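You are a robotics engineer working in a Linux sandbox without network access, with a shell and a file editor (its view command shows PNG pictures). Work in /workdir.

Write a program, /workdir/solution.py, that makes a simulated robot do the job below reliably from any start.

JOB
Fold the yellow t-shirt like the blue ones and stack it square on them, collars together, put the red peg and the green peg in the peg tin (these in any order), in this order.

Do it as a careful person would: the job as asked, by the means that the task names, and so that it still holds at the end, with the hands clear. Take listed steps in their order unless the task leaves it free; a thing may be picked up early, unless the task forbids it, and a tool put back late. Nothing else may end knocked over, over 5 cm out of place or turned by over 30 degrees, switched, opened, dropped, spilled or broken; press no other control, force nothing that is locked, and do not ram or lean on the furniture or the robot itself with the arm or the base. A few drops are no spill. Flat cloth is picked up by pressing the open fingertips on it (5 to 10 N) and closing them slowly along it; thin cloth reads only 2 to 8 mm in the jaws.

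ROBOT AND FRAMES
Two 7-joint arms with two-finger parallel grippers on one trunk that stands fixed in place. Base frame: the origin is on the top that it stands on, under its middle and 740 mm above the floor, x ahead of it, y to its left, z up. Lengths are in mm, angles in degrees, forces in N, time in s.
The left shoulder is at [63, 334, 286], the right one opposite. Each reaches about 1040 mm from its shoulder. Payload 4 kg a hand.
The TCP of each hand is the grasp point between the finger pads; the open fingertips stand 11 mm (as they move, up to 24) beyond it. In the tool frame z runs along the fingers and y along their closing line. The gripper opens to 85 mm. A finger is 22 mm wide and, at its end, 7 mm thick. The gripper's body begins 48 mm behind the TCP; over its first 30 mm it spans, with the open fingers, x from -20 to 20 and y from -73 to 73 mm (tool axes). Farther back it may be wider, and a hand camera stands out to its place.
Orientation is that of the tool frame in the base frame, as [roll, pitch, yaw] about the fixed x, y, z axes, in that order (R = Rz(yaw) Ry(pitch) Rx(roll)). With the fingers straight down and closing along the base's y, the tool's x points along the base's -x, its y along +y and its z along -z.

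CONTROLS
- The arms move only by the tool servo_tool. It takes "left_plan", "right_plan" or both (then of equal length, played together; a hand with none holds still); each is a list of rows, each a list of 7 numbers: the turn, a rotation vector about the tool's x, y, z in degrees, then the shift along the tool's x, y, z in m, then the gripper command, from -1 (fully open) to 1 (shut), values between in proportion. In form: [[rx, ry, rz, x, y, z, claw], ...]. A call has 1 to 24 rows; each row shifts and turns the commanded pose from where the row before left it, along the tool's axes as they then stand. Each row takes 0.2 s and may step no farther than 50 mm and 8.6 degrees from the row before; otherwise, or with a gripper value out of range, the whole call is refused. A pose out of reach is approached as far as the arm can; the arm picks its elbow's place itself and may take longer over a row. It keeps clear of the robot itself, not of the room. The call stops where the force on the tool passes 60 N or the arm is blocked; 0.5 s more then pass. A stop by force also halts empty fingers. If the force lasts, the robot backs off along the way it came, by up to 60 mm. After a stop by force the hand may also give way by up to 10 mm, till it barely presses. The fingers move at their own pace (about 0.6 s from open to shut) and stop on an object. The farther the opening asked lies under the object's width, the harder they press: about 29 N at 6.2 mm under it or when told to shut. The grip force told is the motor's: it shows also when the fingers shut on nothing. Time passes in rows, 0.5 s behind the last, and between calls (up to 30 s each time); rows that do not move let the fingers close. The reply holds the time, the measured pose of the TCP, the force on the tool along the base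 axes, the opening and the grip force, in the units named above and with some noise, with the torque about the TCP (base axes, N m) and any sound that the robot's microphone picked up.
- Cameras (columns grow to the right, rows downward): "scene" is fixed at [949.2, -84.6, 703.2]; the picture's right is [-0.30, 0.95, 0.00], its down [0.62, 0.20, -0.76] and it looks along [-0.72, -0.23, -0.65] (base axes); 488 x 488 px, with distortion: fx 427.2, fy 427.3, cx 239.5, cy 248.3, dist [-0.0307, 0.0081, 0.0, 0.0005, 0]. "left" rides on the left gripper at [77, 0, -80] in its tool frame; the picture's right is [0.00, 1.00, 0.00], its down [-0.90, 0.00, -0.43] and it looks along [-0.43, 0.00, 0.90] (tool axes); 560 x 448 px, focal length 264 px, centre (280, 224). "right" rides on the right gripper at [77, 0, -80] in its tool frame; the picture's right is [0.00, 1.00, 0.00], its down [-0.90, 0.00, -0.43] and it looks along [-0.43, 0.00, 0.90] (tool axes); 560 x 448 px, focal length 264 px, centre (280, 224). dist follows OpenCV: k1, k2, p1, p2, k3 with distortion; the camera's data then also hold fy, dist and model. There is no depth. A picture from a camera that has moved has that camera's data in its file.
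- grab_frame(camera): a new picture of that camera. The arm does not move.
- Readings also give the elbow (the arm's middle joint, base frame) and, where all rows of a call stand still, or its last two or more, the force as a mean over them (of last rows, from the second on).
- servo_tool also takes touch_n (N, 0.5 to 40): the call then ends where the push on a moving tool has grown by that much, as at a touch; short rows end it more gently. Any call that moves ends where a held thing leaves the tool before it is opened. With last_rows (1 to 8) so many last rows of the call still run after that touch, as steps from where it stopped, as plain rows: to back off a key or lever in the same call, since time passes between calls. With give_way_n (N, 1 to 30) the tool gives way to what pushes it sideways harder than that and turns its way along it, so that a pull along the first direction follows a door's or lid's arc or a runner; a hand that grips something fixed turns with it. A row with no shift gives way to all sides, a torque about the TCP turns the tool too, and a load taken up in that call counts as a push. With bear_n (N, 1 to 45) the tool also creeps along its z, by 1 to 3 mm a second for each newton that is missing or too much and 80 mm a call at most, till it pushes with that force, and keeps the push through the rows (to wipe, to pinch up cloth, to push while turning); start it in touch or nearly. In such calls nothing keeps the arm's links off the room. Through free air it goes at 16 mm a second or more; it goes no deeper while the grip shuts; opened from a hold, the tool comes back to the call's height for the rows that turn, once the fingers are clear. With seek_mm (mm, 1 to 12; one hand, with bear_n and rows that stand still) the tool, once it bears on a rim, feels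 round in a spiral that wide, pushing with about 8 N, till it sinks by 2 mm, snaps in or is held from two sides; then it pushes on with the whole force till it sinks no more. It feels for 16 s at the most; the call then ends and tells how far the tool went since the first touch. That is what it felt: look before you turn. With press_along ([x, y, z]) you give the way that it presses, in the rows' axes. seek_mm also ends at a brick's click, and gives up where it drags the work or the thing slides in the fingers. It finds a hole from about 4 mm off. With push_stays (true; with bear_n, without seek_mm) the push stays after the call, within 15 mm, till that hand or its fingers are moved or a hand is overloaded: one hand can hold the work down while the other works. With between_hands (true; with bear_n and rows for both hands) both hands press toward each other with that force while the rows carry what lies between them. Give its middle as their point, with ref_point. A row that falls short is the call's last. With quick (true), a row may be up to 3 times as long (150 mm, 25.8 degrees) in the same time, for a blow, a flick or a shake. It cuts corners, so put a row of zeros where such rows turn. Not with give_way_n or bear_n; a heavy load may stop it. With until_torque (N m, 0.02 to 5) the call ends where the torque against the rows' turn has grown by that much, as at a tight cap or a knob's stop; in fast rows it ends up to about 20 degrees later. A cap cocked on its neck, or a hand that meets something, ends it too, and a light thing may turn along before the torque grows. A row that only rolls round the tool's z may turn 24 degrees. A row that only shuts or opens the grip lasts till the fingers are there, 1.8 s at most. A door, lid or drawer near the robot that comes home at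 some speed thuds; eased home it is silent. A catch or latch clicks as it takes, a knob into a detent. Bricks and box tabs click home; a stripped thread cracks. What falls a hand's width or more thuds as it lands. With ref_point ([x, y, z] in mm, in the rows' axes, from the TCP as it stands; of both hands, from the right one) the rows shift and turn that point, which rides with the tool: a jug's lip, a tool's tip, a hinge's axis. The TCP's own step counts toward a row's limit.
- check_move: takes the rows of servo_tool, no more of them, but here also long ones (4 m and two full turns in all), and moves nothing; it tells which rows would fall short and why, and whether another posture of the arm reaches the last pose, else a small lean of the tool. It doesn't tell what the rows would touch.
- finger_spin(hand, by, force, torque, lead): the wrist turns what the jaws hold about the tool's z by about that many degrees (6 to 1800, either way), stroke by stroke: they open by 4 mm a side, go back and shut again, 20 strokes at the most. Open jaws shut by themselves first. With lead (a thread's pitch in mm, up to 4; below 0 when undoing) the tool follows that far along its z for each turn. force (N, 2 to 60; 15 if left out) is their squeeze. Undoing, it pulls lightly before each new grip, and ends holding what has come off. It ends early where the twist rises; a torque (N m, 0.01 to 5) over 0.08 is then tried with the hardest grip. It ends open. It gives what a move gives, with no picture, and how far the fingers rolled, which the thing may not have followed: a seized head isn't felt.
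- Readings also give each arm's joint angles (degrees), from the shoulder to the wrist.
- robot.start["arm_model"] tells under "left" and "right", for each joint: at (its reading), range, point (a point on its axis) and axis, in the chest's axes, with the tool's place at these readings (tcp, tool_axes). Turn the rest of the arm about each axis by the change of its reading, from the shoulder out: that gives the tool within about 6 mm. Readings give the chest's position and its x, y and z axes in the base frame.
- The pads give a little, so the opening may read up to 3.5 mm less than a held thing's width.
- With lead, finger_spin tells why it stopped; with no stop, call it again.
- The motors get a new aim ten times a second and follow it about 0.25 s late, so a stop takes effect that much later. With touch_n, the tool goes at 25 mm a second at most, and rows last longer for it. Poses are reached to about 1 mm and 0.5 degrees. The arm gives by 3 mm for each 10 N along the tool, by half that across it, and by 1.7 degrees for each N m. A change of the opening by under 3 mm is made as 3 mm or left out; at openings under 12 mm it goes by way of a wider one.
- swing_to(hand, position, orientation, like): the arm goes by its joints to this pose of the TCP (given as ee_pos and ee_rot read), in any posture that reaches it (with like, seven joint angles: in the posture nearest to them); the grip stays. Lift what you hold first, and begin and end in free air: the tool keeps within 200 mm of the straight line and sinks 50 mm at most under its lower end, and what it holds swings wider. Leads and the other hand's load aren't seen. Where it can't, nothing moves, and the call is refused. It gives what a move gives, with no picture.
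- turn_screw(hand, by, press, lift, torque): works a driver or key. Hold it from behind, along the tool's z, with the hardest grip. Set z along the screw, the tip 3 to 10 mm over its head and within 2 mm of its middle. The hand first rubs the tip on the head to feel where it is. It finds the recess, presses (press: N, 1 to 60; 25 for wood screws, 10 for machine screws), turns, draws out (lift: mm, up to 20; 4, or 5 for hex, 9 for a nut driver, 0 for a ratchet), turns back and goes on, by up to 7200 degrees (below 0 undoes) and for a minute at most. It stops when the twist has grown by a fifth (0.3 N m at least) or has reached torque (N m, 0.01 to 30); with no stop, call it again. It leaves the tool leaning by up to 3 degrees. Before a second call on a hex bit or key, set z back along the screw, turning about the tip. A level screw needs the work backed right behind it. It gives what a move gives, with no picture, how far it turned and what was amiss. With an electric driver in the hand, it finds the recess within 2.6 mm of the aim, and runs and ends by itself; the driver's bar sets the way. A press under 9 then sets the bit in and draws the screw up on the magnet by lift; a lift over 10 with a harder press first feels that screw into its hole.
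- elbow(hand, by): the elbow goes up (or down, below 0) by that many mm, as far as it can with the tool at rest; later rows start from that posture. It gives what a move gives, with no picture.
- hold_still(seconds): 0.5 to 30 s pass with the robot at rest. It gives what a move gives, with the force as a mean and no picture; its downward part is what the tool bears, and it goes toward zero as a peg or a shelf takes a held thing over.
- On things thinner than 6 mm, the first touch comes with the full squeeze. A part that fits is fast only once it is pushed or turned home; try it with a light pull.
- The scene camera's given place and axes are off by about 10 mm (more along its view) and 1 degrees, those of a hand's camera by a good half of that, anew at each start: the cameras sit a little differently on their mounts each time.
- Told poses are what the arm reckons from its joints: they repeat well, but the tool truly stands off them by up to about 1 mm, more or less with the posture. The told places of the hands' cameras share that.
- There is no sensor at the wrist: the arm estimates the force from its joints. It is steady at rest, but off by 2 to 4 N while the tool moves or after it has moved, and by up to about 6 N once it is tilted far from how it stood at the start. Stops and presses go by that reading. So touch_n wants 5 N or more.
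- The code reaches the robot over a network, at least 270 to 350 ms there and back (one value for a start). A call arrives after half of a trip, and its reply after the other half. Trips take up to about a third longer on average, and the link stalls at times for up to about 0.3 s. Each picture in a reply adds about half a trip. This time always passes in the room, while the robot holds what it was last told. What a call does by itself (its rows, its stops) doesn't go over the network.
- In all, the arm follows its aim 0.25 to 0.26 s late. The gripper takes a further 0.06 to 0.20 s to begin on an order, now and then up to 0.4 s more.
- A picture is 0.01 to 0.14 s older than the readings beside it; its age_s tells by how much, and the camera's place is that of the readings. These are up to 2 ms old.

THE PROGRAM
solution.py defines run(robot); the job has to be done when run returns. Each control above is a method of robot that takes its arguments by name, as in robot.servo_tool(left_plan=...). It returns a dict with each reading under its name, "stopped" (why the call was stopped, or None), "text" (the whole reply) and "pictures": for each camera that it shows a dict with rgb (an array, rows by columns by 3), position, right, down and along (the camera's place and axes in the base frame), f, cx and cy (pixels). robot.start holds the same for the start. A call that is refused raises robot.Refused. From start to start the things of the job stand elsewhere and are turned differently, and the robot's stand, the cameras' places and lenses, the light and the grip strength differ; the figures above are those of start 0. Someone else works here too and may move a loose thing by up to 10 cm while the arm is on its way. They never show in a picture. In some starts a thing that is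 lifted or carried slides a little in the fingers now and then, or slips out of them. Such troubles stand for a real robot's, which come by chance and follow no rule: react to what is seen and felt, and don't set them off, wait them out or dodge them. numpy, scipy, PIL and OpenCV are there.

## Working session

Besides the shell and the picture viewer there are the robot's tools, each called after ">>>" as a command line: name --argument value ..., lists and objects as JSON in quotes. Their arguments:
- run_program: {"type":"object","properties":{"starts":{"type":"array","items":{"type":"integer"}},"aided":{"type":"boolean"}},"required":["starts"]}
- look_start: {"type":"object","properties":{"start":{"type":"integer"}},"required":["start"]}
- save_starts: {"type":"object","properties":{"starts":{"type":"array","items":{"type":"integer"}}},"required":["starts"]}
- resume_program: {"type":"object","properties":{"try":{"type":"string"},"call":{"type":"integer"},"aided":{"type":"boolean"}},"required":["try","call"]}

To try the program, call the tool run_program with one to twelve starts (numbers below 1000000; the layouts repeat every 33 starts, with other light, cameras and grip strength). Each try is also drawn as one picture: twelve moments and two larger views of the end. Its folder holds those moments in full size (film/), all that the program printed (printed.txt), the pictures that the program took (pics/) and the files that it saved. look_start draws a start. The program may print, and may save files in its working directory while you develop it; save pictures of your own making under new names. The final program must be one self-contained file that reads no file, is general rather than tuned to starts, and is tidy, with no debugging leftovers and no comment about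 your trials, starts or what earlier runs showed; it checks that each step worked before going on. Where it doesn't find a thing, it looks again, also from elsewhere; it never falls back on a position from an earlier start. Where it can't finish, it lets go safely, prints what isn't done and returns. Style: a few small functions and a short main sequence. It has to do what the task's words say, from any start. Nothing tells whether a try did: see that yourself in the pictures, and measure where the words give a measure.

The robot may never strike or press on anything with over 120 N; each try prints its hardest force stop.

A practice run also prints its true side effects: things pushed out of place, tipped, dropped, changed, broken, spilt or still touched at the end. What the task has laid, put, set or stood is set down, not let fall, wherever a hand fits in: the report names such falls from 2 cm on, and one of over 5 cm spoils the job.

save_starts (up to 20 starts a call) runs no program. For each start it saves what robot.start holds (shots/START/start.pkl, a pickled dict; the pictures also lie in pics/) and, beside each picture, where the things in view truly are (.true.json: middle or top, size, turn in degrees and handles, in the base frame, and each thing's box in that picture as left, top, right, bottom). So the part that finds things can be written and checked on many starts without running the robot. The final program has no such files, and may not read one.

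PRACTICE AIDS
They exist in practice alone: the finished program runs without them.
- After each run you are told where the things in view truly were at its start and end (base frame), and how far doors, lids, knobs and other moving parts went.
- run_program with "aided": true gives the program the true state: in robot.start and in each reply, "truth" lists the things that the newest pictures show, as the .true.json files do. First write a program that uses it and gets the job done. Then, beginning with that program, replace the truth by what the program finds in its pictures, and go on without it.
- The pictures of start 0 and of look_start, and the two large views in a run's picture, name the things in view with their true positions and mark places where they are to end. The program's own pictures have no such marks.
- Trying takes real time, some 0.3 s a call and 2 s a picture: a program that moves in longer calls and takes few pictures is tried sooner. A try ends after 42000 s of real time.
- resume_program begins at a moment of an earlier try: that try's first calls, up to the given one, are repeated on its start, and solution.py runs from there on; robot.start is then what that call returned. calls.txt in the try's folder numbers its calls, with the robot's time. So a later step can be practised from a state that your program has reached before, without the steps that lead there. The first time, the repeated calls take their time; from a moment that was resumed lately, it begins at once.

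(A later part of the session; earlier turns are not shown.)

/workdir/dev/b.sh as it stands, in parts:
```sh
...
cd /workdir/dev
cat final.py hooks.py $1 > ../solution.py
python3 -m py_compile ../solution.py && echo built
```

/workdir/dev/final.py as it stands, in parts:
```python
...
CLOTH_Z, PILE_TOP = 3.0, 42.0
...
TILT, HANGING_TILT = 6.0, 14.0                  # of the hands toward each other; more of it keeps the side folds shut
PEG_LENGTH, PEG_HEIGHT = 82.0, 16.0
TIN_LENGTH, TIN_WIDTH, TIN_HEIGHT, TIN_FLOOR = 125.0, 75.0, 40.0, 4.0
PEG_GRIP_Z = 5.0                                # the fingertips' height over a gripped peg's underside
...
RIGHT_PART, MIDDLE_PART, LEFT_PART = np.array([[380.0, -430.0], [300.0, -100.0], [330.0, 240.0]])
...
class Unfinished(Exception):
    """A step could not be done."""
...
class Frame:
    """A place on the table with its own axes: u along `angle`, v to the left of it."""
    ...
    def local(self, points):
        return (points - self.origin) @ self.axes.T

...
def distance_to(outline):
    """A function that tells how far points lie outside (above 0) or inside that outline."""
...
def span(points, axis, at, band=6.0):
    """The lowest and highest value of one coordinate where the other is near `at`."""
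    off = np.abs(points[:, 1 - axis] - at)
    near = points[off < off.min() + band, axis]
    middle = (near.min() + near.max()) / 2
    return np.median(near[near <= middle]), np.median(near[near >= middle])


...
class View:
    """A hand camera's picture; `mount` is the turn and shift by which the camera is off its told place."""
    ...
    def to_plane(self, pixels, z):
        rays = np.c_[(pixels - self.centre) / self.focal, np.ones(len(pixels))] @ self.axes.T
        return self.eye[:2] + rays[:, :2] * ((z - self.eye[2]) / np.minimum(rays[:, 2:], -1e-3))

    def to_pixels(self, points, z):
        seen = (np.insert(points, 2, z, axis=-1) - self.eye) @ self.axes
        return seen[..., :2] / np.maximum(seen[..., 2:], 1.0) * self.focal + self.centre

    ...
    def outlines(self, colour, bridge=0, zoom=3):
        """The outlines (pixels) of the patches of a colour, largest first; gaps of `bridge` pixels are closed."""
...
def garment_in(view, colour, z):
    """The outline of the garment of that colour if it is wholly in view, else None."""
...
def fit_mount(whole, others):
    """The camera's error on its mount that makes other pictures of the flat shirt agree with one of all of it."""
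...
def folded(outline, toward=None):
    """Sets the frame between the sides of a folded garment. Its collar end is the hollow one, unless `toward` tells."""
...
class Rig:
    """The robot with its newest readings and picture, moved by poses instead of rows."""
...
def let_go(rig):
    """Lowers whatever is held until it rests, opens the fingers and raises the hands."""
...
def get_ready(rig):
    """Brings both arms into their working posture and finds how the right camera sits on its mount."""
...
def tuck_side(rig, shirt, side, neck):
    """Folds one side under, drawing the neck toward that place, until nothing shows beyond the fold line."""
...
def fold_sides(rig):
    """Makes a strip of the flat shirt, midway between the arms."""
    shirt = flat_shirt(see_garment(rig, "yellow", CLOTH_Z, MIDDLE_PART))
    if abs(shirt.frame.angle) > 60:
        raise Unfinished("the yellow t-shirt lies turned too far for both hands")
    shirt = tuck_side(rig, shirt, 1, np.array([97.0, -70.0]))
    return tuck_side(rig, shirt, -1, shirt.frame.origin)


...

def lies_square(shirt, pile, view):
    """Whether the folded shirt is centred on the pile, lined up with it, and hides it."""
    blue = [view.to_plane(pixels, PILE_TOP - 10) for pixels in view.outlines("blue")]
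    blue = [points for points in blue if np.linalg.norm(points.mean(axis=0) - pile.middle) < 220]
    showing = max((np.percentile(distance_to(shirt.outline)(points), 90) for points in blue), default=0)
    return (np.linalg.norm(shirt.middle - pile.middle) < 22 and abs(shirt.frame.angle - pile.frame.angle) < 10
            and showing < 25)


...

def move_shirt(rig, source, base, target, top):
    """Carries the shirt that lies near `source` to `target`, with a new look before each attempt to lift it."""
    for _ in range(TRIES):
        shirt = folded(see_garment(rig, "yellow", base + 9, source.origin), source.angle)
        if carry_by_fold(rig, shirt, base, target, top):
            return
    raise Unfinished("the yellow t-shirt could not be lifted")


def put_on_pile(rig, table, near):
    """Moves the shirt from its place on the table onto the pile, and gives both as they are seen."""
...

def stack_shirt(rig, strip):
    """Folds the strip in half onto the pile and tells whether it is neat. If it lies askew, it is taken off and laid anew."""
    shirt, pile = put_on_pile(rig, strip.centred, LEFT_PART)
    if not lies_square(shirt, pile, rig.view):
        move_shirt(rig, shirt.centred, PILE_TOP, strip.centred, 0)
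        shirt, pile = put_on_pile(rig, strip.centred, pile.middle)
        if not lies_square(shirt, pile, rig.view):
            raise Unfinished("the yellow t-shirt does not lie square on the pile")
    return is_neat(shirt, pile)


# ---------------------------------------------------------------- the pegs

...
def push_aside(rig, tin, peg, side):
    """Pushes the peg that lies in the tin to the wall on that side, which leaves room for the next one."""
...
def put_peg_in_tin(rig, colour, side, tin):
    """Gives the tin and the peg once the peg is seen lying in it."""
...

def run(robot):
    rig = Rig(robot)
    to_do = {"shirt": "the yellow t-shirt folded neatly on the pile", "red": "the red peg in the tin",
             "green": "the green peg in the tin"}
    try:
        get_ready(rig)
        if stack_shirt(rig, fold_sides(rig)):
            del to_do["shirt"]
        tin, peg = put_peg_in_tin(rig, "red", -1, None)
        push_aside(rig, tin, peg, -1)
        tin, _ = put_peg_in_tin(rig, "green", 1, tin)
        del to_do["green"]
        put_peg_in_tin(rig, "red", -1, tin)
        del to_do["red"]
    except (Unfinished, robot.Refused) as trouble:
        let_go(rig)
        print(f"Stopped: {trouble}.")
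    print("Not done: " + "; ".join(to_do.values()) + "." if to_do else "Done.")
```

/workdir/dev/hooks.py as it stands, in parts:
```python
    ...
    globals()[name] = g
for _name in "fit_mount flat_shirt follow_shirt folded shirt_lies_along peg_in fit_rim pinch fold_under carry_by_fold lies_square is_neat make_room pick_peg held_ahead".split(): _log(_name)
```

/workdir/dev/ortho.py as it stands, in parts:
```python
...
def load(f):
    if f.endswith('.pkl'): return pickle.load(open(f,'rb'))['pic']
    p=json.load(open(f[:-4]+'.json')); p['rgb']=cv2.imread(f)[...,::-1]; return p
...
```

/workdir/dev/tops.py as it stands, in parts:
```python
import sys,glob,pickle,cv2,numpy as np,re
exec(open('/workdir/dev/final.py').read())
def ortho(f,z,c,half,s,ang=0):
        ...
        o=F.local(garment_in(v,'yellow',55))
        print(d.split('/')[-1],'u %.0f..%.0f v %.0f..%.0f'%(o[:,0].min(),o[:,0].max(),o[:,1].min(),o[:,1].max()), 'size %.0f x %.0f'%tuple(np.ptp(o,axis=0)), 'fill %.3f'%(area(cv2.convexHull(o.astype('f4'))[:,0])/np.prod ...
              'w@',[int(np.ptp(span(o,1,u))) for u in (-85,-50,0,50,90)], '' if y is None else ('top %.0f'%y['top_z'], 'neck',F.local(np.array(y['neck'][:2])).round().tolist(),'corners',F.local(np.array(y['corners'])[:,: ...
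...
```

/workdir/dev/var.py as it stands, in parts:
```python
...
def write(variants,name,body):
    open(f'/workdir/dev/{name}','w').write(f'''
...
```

View /tmp/a.png

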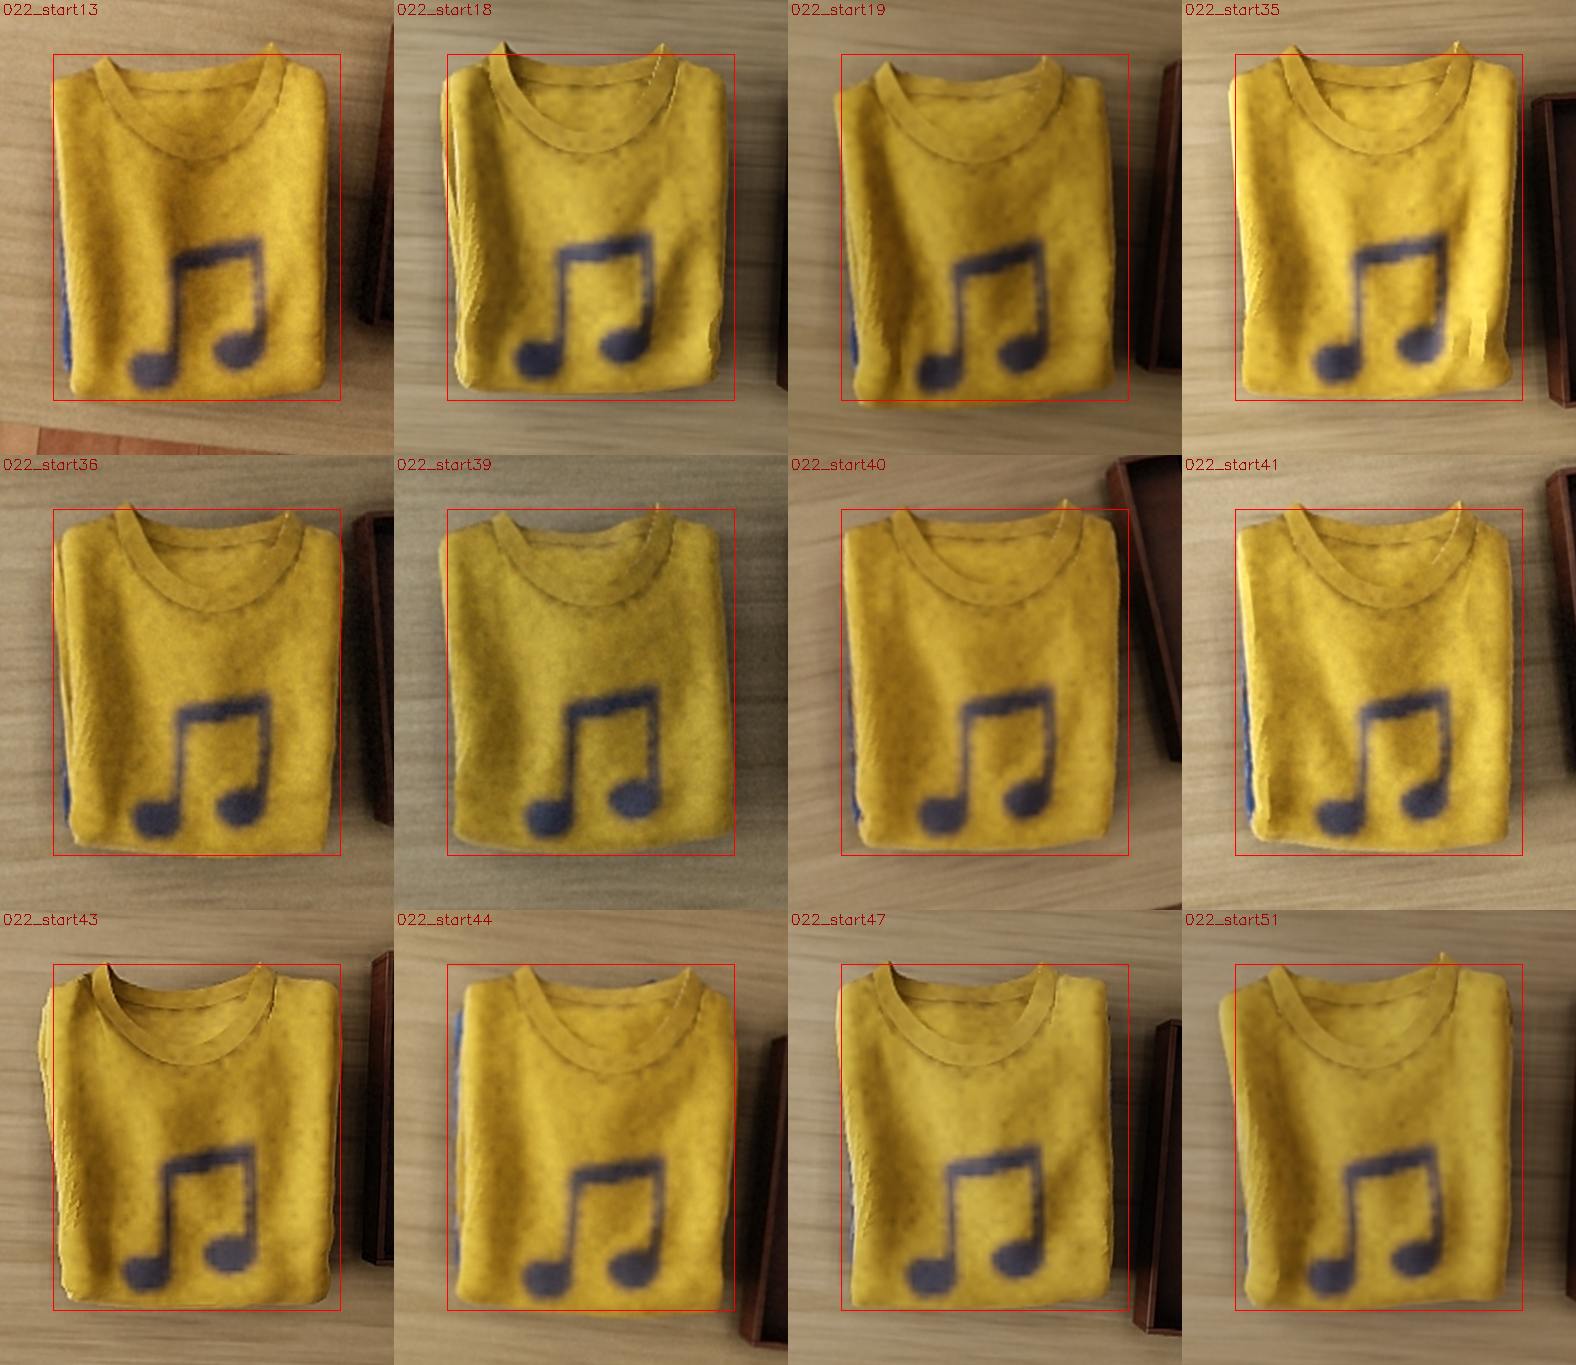

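```bash
cd /workdir/dev; cp final.py old/final_022.py; python3 - <<'EOF'
s=open('final.py').read()
a=s.index('def lies_square('); b=s.index('def move_shirt(')
s=s[:a]+'''def lies_neatly(shirt, pile, view):
    """Whether the folded shirt is lined up with the pile and hides it, with size and edges close to the pile's."""
    blue = [view.to_plane(pixels, PILE_TOP - 10) for pixels in view.outlines("blue")]
    blue = [points for points in blue if np.linalg.norm(points.mean(axis=0) - pile.middle) < 220]
    showing = max((np.percentile(distance_to(shirt.outline)(points), 90) for points in blue), default=0)
    shape = pile.frame.local(shirt.outline)
    low, high = shape.min(axis=0) - pile.shape.min(axis=0), shape.max(axis=0) - pile.shape.max(axis=0)
    return max(showing, np.abs([low, high, high - low]).max()) <= NEAT and abs(shirt.frame.angle - pile.frame.angle) < 10


'''+s[b:]
a=s.index('def stack_shirt(rig, strip):'); b=s.index('# ---------------------------------------------------------------- the pegs')
s=s[:a]+'''def stack_shirt(rig, strip):
    """Folds the strip in half onto the pile. If it lies askew, it is taken off and laid anew, but only once: that loosens it."""
    shirt, pile = put_on_pile(rig, strip.centred, LEFT_PART)
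    if not lies_neatly(shirt, pile, rig.view):
        move_shirt(rig, shirt.centred, PILE_TOP, strip.centred, 0)
        shirt, pile = put_on_pile(rig, strip.centred, pile.middle)
        if not lies_neatly(shirt, pile, rig.view):
            raise Unfinished("the yellow t-shirt does not lie neatly on the pile")


'''+s[b:]
a=s.index('def run(robot):')
s=s[:a]+'''def run(robot):
    rig = Rig(robot)
    to_do = ["folding the yellow t-shirt onto the pile", "putting the red peg in the tin",
             "putting the green peg in the tin", "making sure that the red peg is still in it"]
    try:
        get_ready(rig)
        stack_shirt(rig, fold_sides(rig))
        to_do.pop(0)
        tin, red = put_peg_in_tin(rig, "red", -1, None)
        to_do.pop(0)
        push_aside(rig, tin, red, -1)
        tin, _ = put_peg_in_tin(rig, "green", 1, tin)
        to_do.pop(0)
        put_peg_in_tin(rig, "red", -1, tin)
        print("Done.")
    except (Unfinished, robot.Refused) as trouble:
        let_go(rig)
        print(f"Stopped: {trouble}. Not done: {'; '.join(to_do)}.")
'''
s=s.replace('''PEG_LENGTH, PEG_HEIGHT = 82.0, 16.0
''','''NEAT = 25.0                                     # how far the stacked shirt's size and edges may be off the pile's
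STRIP_NECK = np.array([97.0, -70.0])            # where the side folds draw the neck, so that both hands reach the strip
PEG_LENGTH, PEG_HEIGHT = 82.0, 16.0
''',1)
s=s.replace("tuck_side(rig, shirt, 1, np.array([97.0, -70.0]))","tuck_side(rig, shirt, 1, STRIP_NECK)")
s=s.replace('"""Makes a strip of the flat shirt, midway between the arms."""','"""Makes a strip of the flat shirt by folding both its sides under."""')
open('final.py','w').write(s)
h=open('hooks.py').read().replace("lies_square is_neat","lies_neatly"); open('hooks.py','w').write(h)
EOF
python3 -m pyflakes final.py 2>&1 | head; awk 'length>130' final.py; python3 - <<'EOF'
import glob,re,pickle,ast
src=open('/workdir/dev/final.py').read()
exec(src)
names=[n.name for n in ast.walk(ast.parse(src)) if isinstance(n,(ast.FunctionDef,ast.ClassDef))]+re.findall(r'\b[A-Z][A-Z_]{2,}\b',src)
print('used once only:',[n for n in set(names) if len(re.findall(r'\b'+n+r'\b',src))<2])
def V(d,n):
    D=pickle.load(open(d+'/shot_%02d_right.pkl'%int(n),'rb')); return View(D['pic'],D['mount'])
for d in sorted(glob.glob('/workdir/runs/019_*')+glob.glob('/workdir/runs/022_*')):
    log=open(d+'/log.txt').read()
    m=re.findall(r'shot (\d+) right\n\S+ folded G\(F\((.*?),(.*?),(.*?)\) (\d+)x',log)[:3]
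    pile=folded(garment_in(V(d,m[0][0]),'blue',PILE_TOP-10)); v=V(d,m[2][0])
    shirt=folded(garment_in(v,'yellow',PILE_TOP+15),pile.frame.angle)
    shape=pile.frame.local(shirt.outline); low,high=shape.min(0)-pile.shape.min(0),shape.max(0)-pile.shape.max(0)
    print(d[-11:],m[0][0],m[2][0],lies_neatly(shirt,pile,v),np.round(np.r_[low,high,high-low]).astype(int),round(shirt.frame.angle-pile.frame.angle,1))
EOF
```

```text
python3.13: No module named pyflakes
used once only: ['MORPH_ELLIPSE', 'MORPH_OPEN', 'MORPH_CLOSE', 'run', 'RETR_EXTERNAL', 'BORDER_CONSTANT', 'CHAIN_APPROX_NONE', 'MORPH_TOPHAT']
/019_start0 10 13 True [-3 -2  1 -5  4 -2] 1.7
/019_start1 10 13 True [-4  2  2 -1  6 -3] 0.7
019_start12 10 13 True [-4  3 -3 -2  1 -5] 0.8
019_start13 10 13 True [-2 -2  2  0  3  2] 1.0
019_start15 10 13 True [-8 -2 -1 -5  7 -3] 0.7
019_start16 10 13 True [-5 -2  3  0  7  1] 0.8
019_start17 10 13 True [-1 -2  4 -6  5 -4] 2.2
019_start18 12 15 True [-9 14 -2 15  6  0] -3.5
019_start19 10 13 True [-3  0  3  4  6  4] -0.4
/019_start4 10 13 True [-7 -1 -2 -4  5 -3] 1.8
/019_start5 10 13 True [-5 -8 -3 -5  2  3] 3.8
/019_start9 10 13 True [-6  3  2 -3  8 -6] 1.3
022_start13 10 13 True [-11  -3   3  -6  14  -2] 2.2
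022_start18 10 13 True [-10  -5  -3  -2   7   3] 1.5
022_start19 10 13 True [-2 -5  7 -5  9  0] 3.0
022_start35 10 13 True [-10  -3   0   0  10   3] -0.4
022_start36 10 13 True [-7 -2  1  3  8  5] 1.2
022_start39 10 13 True [-4 -5 -1  2  3  6] 3.1
022_start40 10 13 True [-6  3 -1 -1  5 -4] 0.1
022_start41 10 13 True [-7  3 -1 -2  6 -5] 1.3
022_start43 10 13 True [ -5 -10  -1   4   4  13] 1.5
022_start44 10 13 True [-2  5  7  5  9  0] -2.0
022_start47 10 13 True [-4 -3  1 -7  5 -4] 3.5
022_start51 10 13 True [-10 -10   1  -5  11   5] 2.9
```

```bash
cd /workdir; cp dev/final.py solution.py; python3 -m py_compile solution.py && grep -nE "truth|open\(|pickle|print\(|import" solution.py; md5sum solution.py
```

```text
5:from dataclasses import dataclass
7:import cv2
8:import numpy as np
9:from scipy import ndimage
10:from scipy.optimize import least_squares, minimize
11:from scipy.spatial.transform import Rotation
783:        print("Done.")
786:        print(f"Stopped: {trouble}. Not done: {'; '.join(to_do)}.")
bc833ba1e8c3e9a64b0f04f0298cd7b7  solution.py
```

>>> run_program --starts '[20,21,22,23,24,25,26,27,28,29,30,31]'

```text
start 20: the program ran to its end; ended at 261 s after 112 calls; force stops 0; side effects: none; picture: runs/023_start20/film.png
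truly, at the start (base frame, mm): yellow t-shirt middle [289.0, -125.0, 2.0], its own corners (two of the hem, then the upper outer ends) [[532.0, -275.0, 2.0], [508.0, 57.0, 2.0], [157.0, 118.0, 3.0], [192.0, -385.0, 3.0]], the middle of its top edge [86.0, -140.0, 2.0], 100% lying open; red peg middle [460.0, -519.0, 8.0], turned 39.0 degrees; peg tin top [330.0, -475.0, 4.0], turned 90.0 degrees; green peg middle [457.0, -408.0, 8.0], turned -146.0 degrees; peg tin middle [330.0, -475.0, 20.0], turned 90.0 degrees; folded blue t-shirt middle [397.0, 240.0, 31.0], turned 95.0 degrees; folded blue t-shirt middle [397.0, 234.0, 10.0], turned 92.0 degrees
truly, at the end (base frame, mm): yellow t-shirt middle [406.0, 239.0, 54.0], its own corners (two of the hem, then the upper outer ends) [[316.0, 225.0, 55.0], [310.0, 241.0, 51.0], [358.0, 236.0, 50.0], [369.0, 302.0, 57.0]], the middle of its top edge [297.0, 226.0, 48.0], 26% lying open; red peg middle [326.0, -503.0, 12.0], turned -2.0 degrees; peg tin top [330.0, -476.0, 4.0], turned 90.0 degrees; green peg middle [327.0, -469.0, 12.0], turned -179.0 degrees; peg tin middle [330.0, -476.0, 20.0], turned 90.0 degrees; dark tray middle [345.0, 500.0, 13.0], turned 90.0 degrees; folded blue t-shirt middle [397.0, 240.0, 31.0], turned 95.0 degrees; folded blue t-shirt middle [397.0, 234.0, 10.0], turned 92.0 degrees
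Done.

start 21: the program ran to its end; ended at 257 s after 108 calls; force stops 0; side effects: none; picture: runs/023_start21/film.png
truly, at the start (base frame, mm): yellow t-shirt middle [289.0, -125.0, 2.0], its own corners (two of the hem, then the upper outer ends) [[532.0, -275.0, 2.0], [508.0, 57.0, 2.0], [157.0, 118.0, 3.0], [192.0, -385.0, 3.0]], the middle of its top edge [86.0, -140.0, 2.0], 100% lying open; red peg middle [509.0, -507.0, 8.0], turned 85.0 degrees; peg tin top [330.0, -475.0, 4.0], turned 90.0 degrees; green peg middle [487.0, -358.0, 8.0], turned -170.0 degrees; peg tin middle [330.0, -475.0, 20.0], turned 90.0 degrees; folded blue t-shirt middle [259.0, 250.0, 31.0], turned 91.0 degrees; folded blue t-shirt middle [261.0, 246.0, 10.0], turned 89.0 degrees
truly, at the end (base frame, mm): yellow t-shirt middle [269.0, 247.0, 55.0], its own corners (two of the hem, then the upper outer ends) [[166.0, 227.0, 53.0], [174.0, 255.0, 56.0], [225.0, 246.0, 51.0], [235.0, 305.0, 59.0]], the middle of its top edge [159.0, 244.0, 51.0], 26% lying open; red peg middle [328.0, -500.0, 12.0], turned 0.0 degrees; peg tin top [330.0, -475.0, 4.0], turned 90.0 degrees; green peg middle [327.0, -467.0, 12.0], turned 180.0 degrees; peg tin middle [330.0, -475.0, 20.0], turned 90.0 degrees; folded blue t-shirt middle [259.0, 250.0, 31.0], turned 91.0 degrees
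Done.

start 22: the program ran to its end; ended at 254 s after 107 calls; force stops 0; side effects: none; picture: runs/023_start22/film.png
truly, at the start (base frame, mm): yellow t-shirt middle [289.0, -125.0, 2.0], its own corners (two of the hem, then the upper outer ends) [[532.0, -275.0, 2.0], [508.0, 57.0, 2.0], [157.0, 118.0, 3.0], [192.0, -385.0, 3.0]], the middle of its top edge [86.0, -140.0, 2.0], 100% lying open; red peg middle [466.0, -509.0, 8.0], turned 77.0 degrees; peg tin top [330.0, -475.0, 4.0], turned 90.0 degrees; green peg middle [349.0, -396.0, 8.0], turned 165.0 degrees; peg tin middle [330.0, -475.0, 20.0], turned 90.0 degrees
truly, at the end (base frame, mm): yellow t-shirt middle [300.0, 250.0, 55.0], its own corners (two of the hem, then the upper outer ends) [[186.0, 212.0, 50.0], [211.0, 249.0, 49.0], [259.0, 243.0, 47.0], [266.0, 307.0, 57.0]], the middle of its top edge [193.0, 251.0, 46.0], 26% lying open; red peg middle [327.0, -505.0, 12.0], turned -2.0 degrees; peg tin top [330.0, -478.0, 4.0], turned 90.0 degrees; green peg middle [328.0, -472.0, 12.0], turned -180.0 degrees; peg tin middle [330.0, -478.0, 20.0], turned 90.0 degrees; folded blue t-shirt middle [290.0, 252.0, 31.0], turned 91.0 degrees; folded blue t-shirt middle [291.0, 249.0, 10.0], turned 89.0 degrees
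Done.

start 23: the program ran to its end; ended at 257 s after 107 calls; force stops 0; side effects: none; picture: runs/023_start23/film.png
truly, at the start (base frame, mm): yellow t-shirt middle [289.0, -125.0, 2.0], its own corners (two of the hem, then the upper outer ends) [[532.0, -275.0, 2.0], [508.0, 57.0, 2.0], [157.0, 118.0, 3.0], [192.0, -385.0, 3.0]], the middle of its top edge [86.0, -140.0, 2.0], 100% lying open; red peg middle [465.0, -470.0, 8.0], turned -158.0 degrees; peg tin top [330.0, -475.0, 4.0], turned 90.0 degrees; green peg middle [361.0, -363.0, 8.0], turned -170.0 degrees; peg tin middle [330.0, -475.0, 20.0], turned 90.0 degrees; folded blue t-shirt middle [361.0, 235.0, 31.0], turned 89.0 degrees; folded blue t-shirt middle [362.0, 233.0, 10.0], turned 87.0 degrees
truly, at the end (base frame, mm): yellow t-shirt middle [370.0, 234.0, 55.0], its own corners (two of the hem, then the upper outer ends) [[271.0, 214.0, 54.0], [270.0, 246.0, 50.0], [323.0, 230.0, 53.0], [340.0, 297.0, 57.0]], the middle of its top edge [260.0, 235.0, 47.0], 26% lying open; red peg middle [328.0, -505.0, 12.0], turned -177.0 degrees; peg tin top [330.0, -478.0, 4.0], turned 91.0 degrees; green peg middle [327.0, -473.0, 12.0], turned -179.0 degrees; peg tin middle [330.0, -478.0, 20.0], turned 91.0 degrees; dark tray middle [345.0, 500.0, 13.0], turned 90.0 degrees; folded blue t-shirt middle [361.0, 235.0, 31.0], turned 89.0 degrees; folded blue t-shirt middle [362.0, 233.0, 10.0], turned 87.0 degrees
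Done.

start 24: the program ran to its end; ended at 273 s after 118 calls; force stops 0; side effects: none; picture: runs/023_start24/film.png
truly, at the start (base frame, mm): yellow t-shirt middle [289.0, -125.0, 2.0], its own corners (two of the hem, then the upper outer ends) [[532.0, -275.0, 2.0], [508.0, 57.0, 2.0], [157.0, 118.0, 3.0], [192.0, -385.0, 3.0]], the middle of its top edge [86.0, -140.0, 2.0], 100% lying open; red peg middle [499.0, -488.0, 8.0], turned 159.0 degrees; peg tin top [330.0, -475.0, 4.0], turned 90.0 degrees; green peg middle [373.0, -402.0, 8.0], turned 172.0 degrees; peg tin middle [330.0, -475.0, 20.0], turned 90.0 degrees
truly, at the end (base frame, mm): yellow t-shirt middle [339.0, 257.0, 54.0], its own corners (two of the hem, then the upper outer ends) [[240.0, 233.0, 48.0], [231.0, 273.0, 52.0], [292.0, 258.0, 53.0], [305.0, 316.0, 56.0]], the middle of its top edge [227.0, 252.0, 53.0], 27% lying open; red peg middle [325.0, -501.0, 12.0], turned -178.0 degrees; peg tin top [330.0, -475.0, 4.0], turned 90.0 degrees; green peg middle [325.0, -468.0, 12.0], turned -180.0 degrees; peg tin middle [330.0, -475.0, 20.0], turned 90.0 degrees; dark tray middle [345.0, 500.0, 13.0], turned 90.0 degrees; folded blue t-shirt middle [330.0, 257.0, 31.0], turned 92.0 degrees; folded blue t-shirt middle [331.0, 254.0, 10.0], turned 89.0 degrees
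Done.

start 25: the program ran to its end; ended at 257 s after 108 calls; force stops 0; side effects: none; picture: runs/023_start25/film.png
truly, at the start (base frame, mm): yellow t-shirt middle [289.0, -125.0, 2.0], its own corners (two of the hem, then the upper outer ends) [[532.0, -275.0, 2.0], [508.0, 57.0, 2.0], [157.0, 118.0, 3.0], [192.0, -385.0, 3.0]], the middle of its top edge [86.0, -140.0, 2.0], 100% lying open; red peg middle [513.0, -501.0, 8.0], turned -50.0 degrees; peg tin top [330.0, -475.0, 4.0], turned 90.0 degrees; green peg middle [432.0, -352.0, 8.0], turned 155.0 degrees; peg tin middle [330.0, -475.0, 20.0], turned 90.0 degrees; folded blue t-shirt middle [372.0, 239.0, 31.0], turned 98.0 degrees; folded blue t-shirt middle [372.0, 230.0, 10.0], turned 96.0 degrees
truly, at the end (base frame, mm): yellow t-shirt middle [380.0, 238.0, 54.0], its own corners (two of the hem, then the upper outer ends) [[287.0, 189.0, 49.0], [274.0, 238.0, 51.0], [338.0, 216.0, 48.0], [333.0, 290.0, 58.0]], the middle of its top edge [271.0, 221.0, 48.0], 27% lying open; red peg middle [328.0, -503.0, 12.0], turned -2.0 degrees; peg tin top [330.0, -476.0, 4.0], turned 90.0 degrees; green peg middle [326.0, -470.0, 12.0], turned -178.0 degrees; peg tin middle [330.0, -476.0, 20.0], turned 90.0 degrees; folded blue t-shirt middle [372.0, 239.0, 31.0], turned 98.0 degrees; folded blue t-shirt middle [372.0, 230.0, 10.0], turned 96.0 degrees
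Done.

start 26: the program ran to its end; ended at 246 s after 108 calls; force stops 0; side effects: none; picture: runs/023_start26/film.png
truly, at the start (base frame, mm): yellow t-shirt middle [289.0, -125.0, 2.0], its own corners (two of the hem, then the upper outer ends) [[532.0, -275.0, 2.0], [508.0, 57.0, 2.0], [157.0, 118.0, 3.0], [192.0, -385.0, 3.0]], the middle of its top edge [86.0, -140.0, 2.0], 100% lying open; red peg middle [499.0, -492.0, 8.0], turned 78.0 degrees; peg tin top [330.0, -475.0, 4.0], turned 90.0 degrees; green peg middle [495.0, -328.0, 8.0], turned -177.0 degrees; peg tin middle [330.0, -475.0, 20.0], turned 90.0 degrees; folded blue t-shirt middle [389.0, 260.0, 31.0], turned 88.0 degrees; folded blue t-shirt middle [390.0, 259.0, 10.0], turned 85.0 degrees
truly, at the end (base frame, mm): yellow t-shirt middle [398.0, 258.0, 55.0], its own corners (two of the hem, then the upper outer ends) [[296.0, 240.0, 51.0], [298.0, 277.0, 46.0], [357.0, 260.0, 54.0], [365.0, 315.0, 62.0]], the middle of its top edge [288.0, 264.0, 44.0], 26% lying open; red peg middle [327.0, -503.0, 12.0], turned -2.0 degrees; peg tin top [330.0, -476.0, 4.0], turned 90.0 degrees; green peg middle [329.0, -470.0, 12.0], turned -180.0 degrees; peg tin middle [330.0, -476.0, 20.0], turned 90.0 degrees; dark tray middle [345.0, 500.0, 13.0], turned 90.0 degrees; folded blue t-shirt middle [389.0, 260.0, 31.0], turned 88.0 degrees; folded blue t-shirt middle [390.0, 259.0, 10.0], turned 85.0 degrees; green cloth middle [341.0, 791.0, 24.0], its own corners [[347.0, 778.0, 3.0], [374.0, 885.0, 4.0], [377.0, 777.0, 22.0], [333.0, 666.0, 3.0]], 20% lying open
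Done.

start 27: the program ran to its end; ended at 252 s after 108 calls; force stops 0; side effects: none; picture: runs/023_start27/film.png
truly, at the start (base frame, mm): yellow t-shirt middle [305.0, -144.0, 2.0], its own corners (two of the hem, then the upper outer ends) [[549.0, -291.0, 2.0], [522.0, 41.0, 2.0], [170.0, 99.0, 3.0], [211.0, -404.0, 3.0]], the middle of its top edge [103.0, -160.0, 2.0], 100% lying open; red peg middle [484.0, -426.0, 8.0], turned 88.0 degrees; peg tin top [330.0, -475.0, 4.0], turned 90.0 degrees; green peg middle [458.0, -550.0, 8.0], turned 165.0 degrees; peg tin middle [330.0, -475.0, 20.0], turned 90.0 degrees
truly, at the end (base frame, mm): yellow t-shirt middle [353.0, 249.0, 55.0], its own corners (two of the hem, then the upper outer ends) [[258.0, 201.0, 47.0], [245.0, 244.0, 54.0], [309.0, 235.0, 50.0], [306.0, 301.0, 60.0]], the middle of its top edge [245.0, 222.0, 53.0], 26% lying open; red peg middle [327.0, -502.0, 12.0], turned -2.0 degrees; peg tin top [330.0, -475.0, 4.0], turned 90.0 degrees; green peg middle [328.0, -469.0, 12.0], turned -180.0 degrees; peg tin middle [330.0, -475.0, 20.0], turned 90.0 degrees; folded blue t-shirt middle [343.0, 249.0, 31.0], turned 102.0 degrees; folded blue t-shirt middle [344.0, 240.0, 10.0], turned 99.0 degrees
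Done.

start 28: the program ran to its end; ended at 263 s after 106 calls; force stops 0; side effects: none; picture: runs/023_start28/film.png
truly, at the start (base frame, mm): yellow t-shirt middle [289.0, -125.0, 2.0], its own corners (two of the hem, then the upper outer ends) [[532.0, -275.0, 2.0], [508.0, 57.0, 2.0], [157.0, 118.0, 3.0], [192.0, -385.0, 3.0]], the middle of its top edge [86.0, -140.0, 2.0], 100% lying open; red peg middle [514.0, -490.0, 8.0], turned -78.0 degrees; peg tin top [401.0, -507.0, 4.0], turned 88.0 degrees; green peg middle [427.0, -434.0, 8.0], turned -168.0 degrees; peg tin middle [401.0, -507.0, 20.0], turned 88.0 degrees; folded blue t-shirt middle [362.0, 242.0, 31.0], turned 89.0 degrees; folded blue t-shirt middle [364.0, 240.0, 10.0], turned 86.0 degrees
truly, at the end (base frame, mm): yellow t-shirt middle [372.0, 241.0, 54.0], its own corners (two of the hem, then the upper outer ends) [[270.0, 220.0, 52.0], [263.0, 266.0, 51.0], [325.0, 239.0, 53.0], [340.0, 299.0, 55.0]], the middle of its top edge [259.0, 242.0, 51.0], 26% lying open; red peg middle [398.0, -534.0, 12.0], turned -4.0 degrees; peg tin top [401.0, -507.0, 4.0], turned 88.0 degrees; green peg middle [399.0, -501.0, 12.0], turned 178.0 degrees; peg tin middle [401.0, -507.0, 20.0], turned 88.0 degrees; dark tray middle [345.0, 500.0, 13.0], turned 90.0 degrees; folded blue t-shirt middle [362.0, 242.0, 31.0], turned 89.0 degrees; green cloth middle [341.0, 791.0, 24.0], its own corners [[347.0, 778.0, 3.0], [374.0, 885.0, 4.0], [377.0, 777.0, 22.0], [333.0, 666.0, 3.0]], 20% lying open; folded blue t-shirt middle [364.0, 240.0, 10.0], turned 86.0 degrees
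Done.

start 29: the program ran to its end; ended at 266 s after 109 calls; force stops 0; side effects: none; picture: runs/023_start29/film.png
truly, at the start (base frame, mm): yellow t-shirt middle [289.0, -125.0, 2.0], its own corners (two of the hem, then the upper outer ends) [[532.0, -275.0, 2.0], [508.0, 57.0, 2.0], [157.0, 118.0, 3.0], [192.0, -385.0, 3.0]], the middle of its top edge [86.0, -140.0, 2.0], 100% lying open; red peg middle [518.0, -506.0, 8.0], turned -93.0 degrees; peg tin top [330.0, -475.0, 4.0], turned 90.0 degrees; green peg middle [423.0, -368.0, 8.0], turned 165.0 degrees; peg tin middle [330.0, -475.0, 20.0], turned 90.0 degrees; folded blue t-shirt middle [340.0, 245.0, 31.0], turned 92.0 degrees; folded blue t-shirt middle [341.0, 242.0, 10.0], turned 90.0 degrees
truly, at the end (base frame, mm): yellow t-shirt middle [351.0, 244.0, 54.0], its own corners (two of the hem, then the upper outer ends) [[251.0, 204.0, 51.0], [254.0, 256.0, 48.0], [306.0, 242.0, 48.0], [315.0, 301.0, 56.0]], the middle of its top edge [240.0, 244.0, 49.0], 26% lying open; red peg middle [331.0, -502.0, 12.0], turned -179.0 degrees; peg tin top [330.0, -475.0, 4.0], turned 90.0 degrees; green peg middle [329.0, -469.0, 12.0], turned -179.0 degrees; peg tin middle [330.0, -475.0, 20.0], turned 90.0 degrees; dark tray middle [345.0, 500.0, 13.0], turned 90.0 degrees; folded blue t-shirt middle [340.0, 245.0, 31.0], turned 92.0 degrees; folded blue t-shirt middle [341.0, 242.0, 10.0], turned 90.0 degrees
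Done.

start 30: the program ran to its end; ended at 251 s after 109 calls; force stops 0; side effects: none; picture: runs/023_start30/film.png
truly, at the start (base frame, mm): yellow t-shirt middle [289.0, -125.0, 2.0], its own corners (two of the hem, then the upper outer ends) [[532.0, -275.0, 2.0], [508.0, 57.0, 2.0], [157.0, 118.0, 3.0], [192.0, -385.0, 3.0]], the middle of its top edge [86.0, -140.0, 2.0], 100% lying open; red peg middle [497.0, -418.0, 8.0], turned -97.0 degrees; peg tin top [330.0, -475.0, 4.0], turned 90.0 degrees; green peg middle [506.0, -534.0, 8.0], turned 168.0 degrees; peg tin middle [330.0, -475.0, 20.0], turned 90.0 degrees; folded blue t-shirt middle [348.0, 246.0, 31.0], turned 102.0 degrees
truly, at the end (base frame, mm): yellow t-shirt middle [358.0, 245.0, 55.0], its own corners (two of the hem, then the upper outer ends) [[269.0, 204.0, 54.0], [255.0, 233.0, 52.0], [320.0, 228.0, 47.0], [311.0, 295.0, 58.0]], the middle of its top edge [250.0, 221.0, 50.0], 26% lying open; red peg middle [329.0, -507.0, 12.0], turned -177.0 degrees; peg tin top [330.0, -480.0, 4.0], turned 91.0 degrees; green peg middle [327.0, -474.0, 12.0], turned -178.0 degrees; peg tin middle [330.0, -480.0, 20.0], turned 91.0 degrees; dark tray middle [345.0, 500.0, 13.0], turned 90.0 degrees; folded blue t-shirt middle [349.0, 246.0, 31.0], turned 102.0 degrees; folded blue t-shirt middle [349.0, 237.0, 10.0], turned 99.0 degrees
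Done.

start 31: the program ran to its end; ended at 259 s after 107 calls; force stops 0; side effects: none; picture: runs/023_start31/film.png
truly, at the start (base frame, mm): yellow t-shirt middle [289.0, -125.0, 2.0], its own corners (two of the hem, then the upper outer ends) [[532.0, -275.0, 2.0], [508.0, 57.0, 2.0], [157.0, 118.0, 3.0], [192.0, -385.0, 3.0]], the middle of its top edge [86.0, -140.0, 2.0], 100% lying open; red peg middle [469.0, -525.0, 8.0], turned -54.0 degrees; peg tin top [330.0, -475.0, 4.0], turned 90.0 degrees; green peg middle [373.0, -377.0, 8.0], turned 161.0 degrees; peg tin middle [330.0, -475.0, 20.0], turned 90.0 degrees; folded blue t-shirt middle [368.0, 223.0, 31.0], turned 79.0 degrees; folded blue t-shirt middle [370.0, 223.0, 10.0], turned 77.0 degrees
truly, at the end (base frame, mm): yellow t-shirt middle [376.0, 220.0, 55.0], its own corners (two of the hem, then the upper outer ends) [[270.0, 218.0, 58.0], [275.0, 274.0, 51.0], [337.0, 223.0, 50.0], [354.0, 283.0, 58.0]], the middle of its top edge [265.0, 238.0, 56.0], 27% lying open; red peg middle [327.0, -501.0, 12.0], turned 0.0 degrees; peg tin top [330.0, -475.0, 4.0], turned 90.0 degrees; green peg middle [327.0, -467.0, 12.0], turned -179.0 degrees; peg tin middle [330.0, -475.0, 20.0], turned 90.0 degrees; dark tray middle [345.0, 500.0, 13.0], turned 90.0 degrees; folded blue t-shirt middle [368.0, 223.0, 31.0], turned 79.0 degrees; folded blue t-shirt middle [370.0, 223.0, 10.0], turned 77.0 degrees
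Done.
```

```bash
cd /workdir; md5sum solution.py dev/final.py; ls runs/023_start20 runs/023_start20/pics runs/023_start20/film; cat $(ls runs/023_start20/pics/*.json | head -1); for d in runs/023_*; do echo $d $(ls $d/pics/*.png | wc -l) $(grep -c grab_frame $d/calls.txt); done
```

```text
bc833ba1e8c3e9a64b0f04f0298cd7b7  solution.py
bc833ba1e8c3e9a64b0f04f0298cd7b7  dev/final.py
runs/023_start20:
calls.txt
film
film.png
pics
printed.txt
solution.py

runs/023_start20/film:
00_0s.png
01_18s.png
02_31s.png
03_55s.png
04_82s.png
05_103s.png
06_117s.png
07_142s.png
08_171s.png
09_207s.png
10_233s.png
11_261s.png

runs/023_start20/pics:
000_left.json
000_left.png
000_right.json
000_right.png
000_scene.json
000_scene.png
007_right.json
007_right.png
010_right.json
010_right.png
012_right.json
012_right.png
015_right.json
015_right.png
019_right.json
019_right.png
022_right.json
022_right.png
035_right.json
035_right.png
038_right.json
038_right.png
057_right.json
057_right.png
061_right.json
061_right.png
065_right.json
065_right.png
067_right.json
067_right.png
087_right.json
087_right.png
089_right.json
089_right.png
092_right.json
092_right.png
094_right.json
094_right.png
096_right.json
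096_right.png
103_right.json
103_right.png
111_right.json
111_right.png
119_right.json
119_right.png
122_right.json
122_right.png
124_right.json
124_right.png
131_right.json
131_right.png
138_right.json
138_right.png
141_right.json
141_right.png
{"position": [461.7, -71.9, 366.2], "right": [0.0019, 1.0, -0.0006], "down": [0.9026, -0.0015, 0.4305], "along": [0.4305, -0.0013, -0.9026], "f": 264.5, "cx": 280.0, "cy": 224.0, "age_s": 0.098}runs/023_start20 28 25
runs/023_start21 28 25
runs/023_start22 27 24
runs/023_start23 27 24
runs/023_start24 30 27
runs/023_start25 28 25
runs/023_start26 28 25
runs/023_start27 28 25
runs/023_start28 27 24
runs/023_start29 28 25
runs/023_start30 28 25
runs/023_start31 27 24
```

```bash
cd /workdir; cat > dev/verify.py <<'EOF'
import glob,json
exec(open('/workdir/dev/final.py').read())
# true pile (x, y, turn), true neck at the end, from the run's report
T={20:(397,240,95,297,226),21:(259,250,91,159,244),22:(290,252,91,193,251),23:(361,235,89,260,235),24:(330,257,92,227,252),25:(372,239,98,271,221),
   26:(389,260,88,288,264),27:(343,249,102,245,222),28:(362,242,89,259,242),29:(340,245,92,240,244),30:(349,246,102,250,221),31:(368,223,79,265,238)}
def pic(f):
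    p=json.load(open(f[:-3]+'json')); p['rgb']=cv2.imread(f)[...,::-1]; return p
ims=[]; tins=[]; S=0.66
for s,t in T.items():
    fs=sorted(glob.glob(f'/workdir/runs/023_start{s}/pics/*_right.png'))[1:]
    mount,_=fit_mount(pic(fs[0]),[pic(f) for f in fs[1:4]])
    v=View(pic(fs[12]),mount); F=Frame(np.array(t[:2],float),t[2]-90)
    o=F.local(garment_in(v,'yellow',55))
    lo,hi=o.min(0),o.max(0)
    sides=np.array([span(o,1,u) for u in np.linspace(-85,90,8)])
    body=np.median(sides,axis=0)
    print(s,'size %.0f x %.0f'%tuple(hi-lo),'edge offsets',np.round(np.r_[lo+[114.5,94.5],hi-[114.5,94.5]]).astype(int),'worst side',int(np.abs(np.abs(sides)-94.5).max()),
          'stick-out',int(max(body[0]-lo[1],hi[1]-body[1])),'neck',F.local(np.array(t[3:],float)).round())
    g=F.origin+np.stack(np.meshgrid(np.arange(-150,150,S),np.arange(-130,130,S),indexing='ij'),-1)@F.axes
    px=v.to_pixels(g,55).astype('f4'); im=cv2.remap(cv2.imread(fs[12]),px[...,0],px[...,1],cv2.INTER_CUBIC); h,w=im.shape[:2]
    cv2.rectangle(im,(int(w/2-94.5/S),int(h/2-114.5/S)),(int(w/2+94.5/S),int(h/2+114.5/S)),(0,0,255),1)
    cv2.putText(im,str(s),(2,14),0,0.5,(0,0,160),1); ims.append(im)
    e=cv2.resize(cv2.imread(fs[-1]),None,fx=.7,fy=.7,interpolation=cv2.INTER_AREA); cv2.putText(e,str(s),(2,16),0,0.6,(0,0,255),2); tins.append(e)
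for name,L in (('a',ims),('b',tins)): cv2.imwrite(f'/tmp/{name}.png',np.vstack([np.hstack(L[i:i+4]) for i in range(0,12,4)]))
EOF
python3 dev/verify.py
```

```text
20 size 228 x 183 edge offsets [-1 -1 -2 -7] worst side 11 stick-out 7 neck [-101.   -5.]
21 size 229 x 185 edge offsets [-1  0 -1 -4] worst side 8 stick-out 5 neck [-100.   -4.]
22 size 230 x 185 edge offsets [-1 -1  0 -5] worst side 12 stick-out 4 neck [-97.   1.]
23 size 226 x 177 edge offsets [ 2  6 -1 -6] worst side 13 stick-out 3 neck [-101.   -2.]
24 size 231 x 183 edge offsets [-3  3 -1 -4] worst side 10 stick-out 2 neck [-103.   -1.]
25 size 230 x 188 edge offsets [-4 -3 -3 -4] worst side 15 stick-out 5 neck [-103.   -4.]
26 size 226 x 185 edge offsets [ 1  3 -2 -1] worst side 10 stick-out 3 neck [-101.    0.]
27 size 231 x 189 edge offsets [-1 -1  1 -2] worst side 11 stick-out 7 neck [-101.   -6.]
28 size 233 x 185 edge offsets [-5  1 -1 -3] worst side 9 stick-out 3 neck [-103.   -2.]
29 size 228 x 185 edge offsets [ 2  1  1 -3] worst side 12 stick-out 3 neck [-100.    2.]
30 size 230 x 184 edge offsets [-1 -1  0 -7] worst side 10 stick-out 6 neck [-102.   -4.]
31 size 229 x 187 edge offsets [-5 -1 -5 -3] worst side 10 stick-out 3 neck [-104.   -5.]
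```

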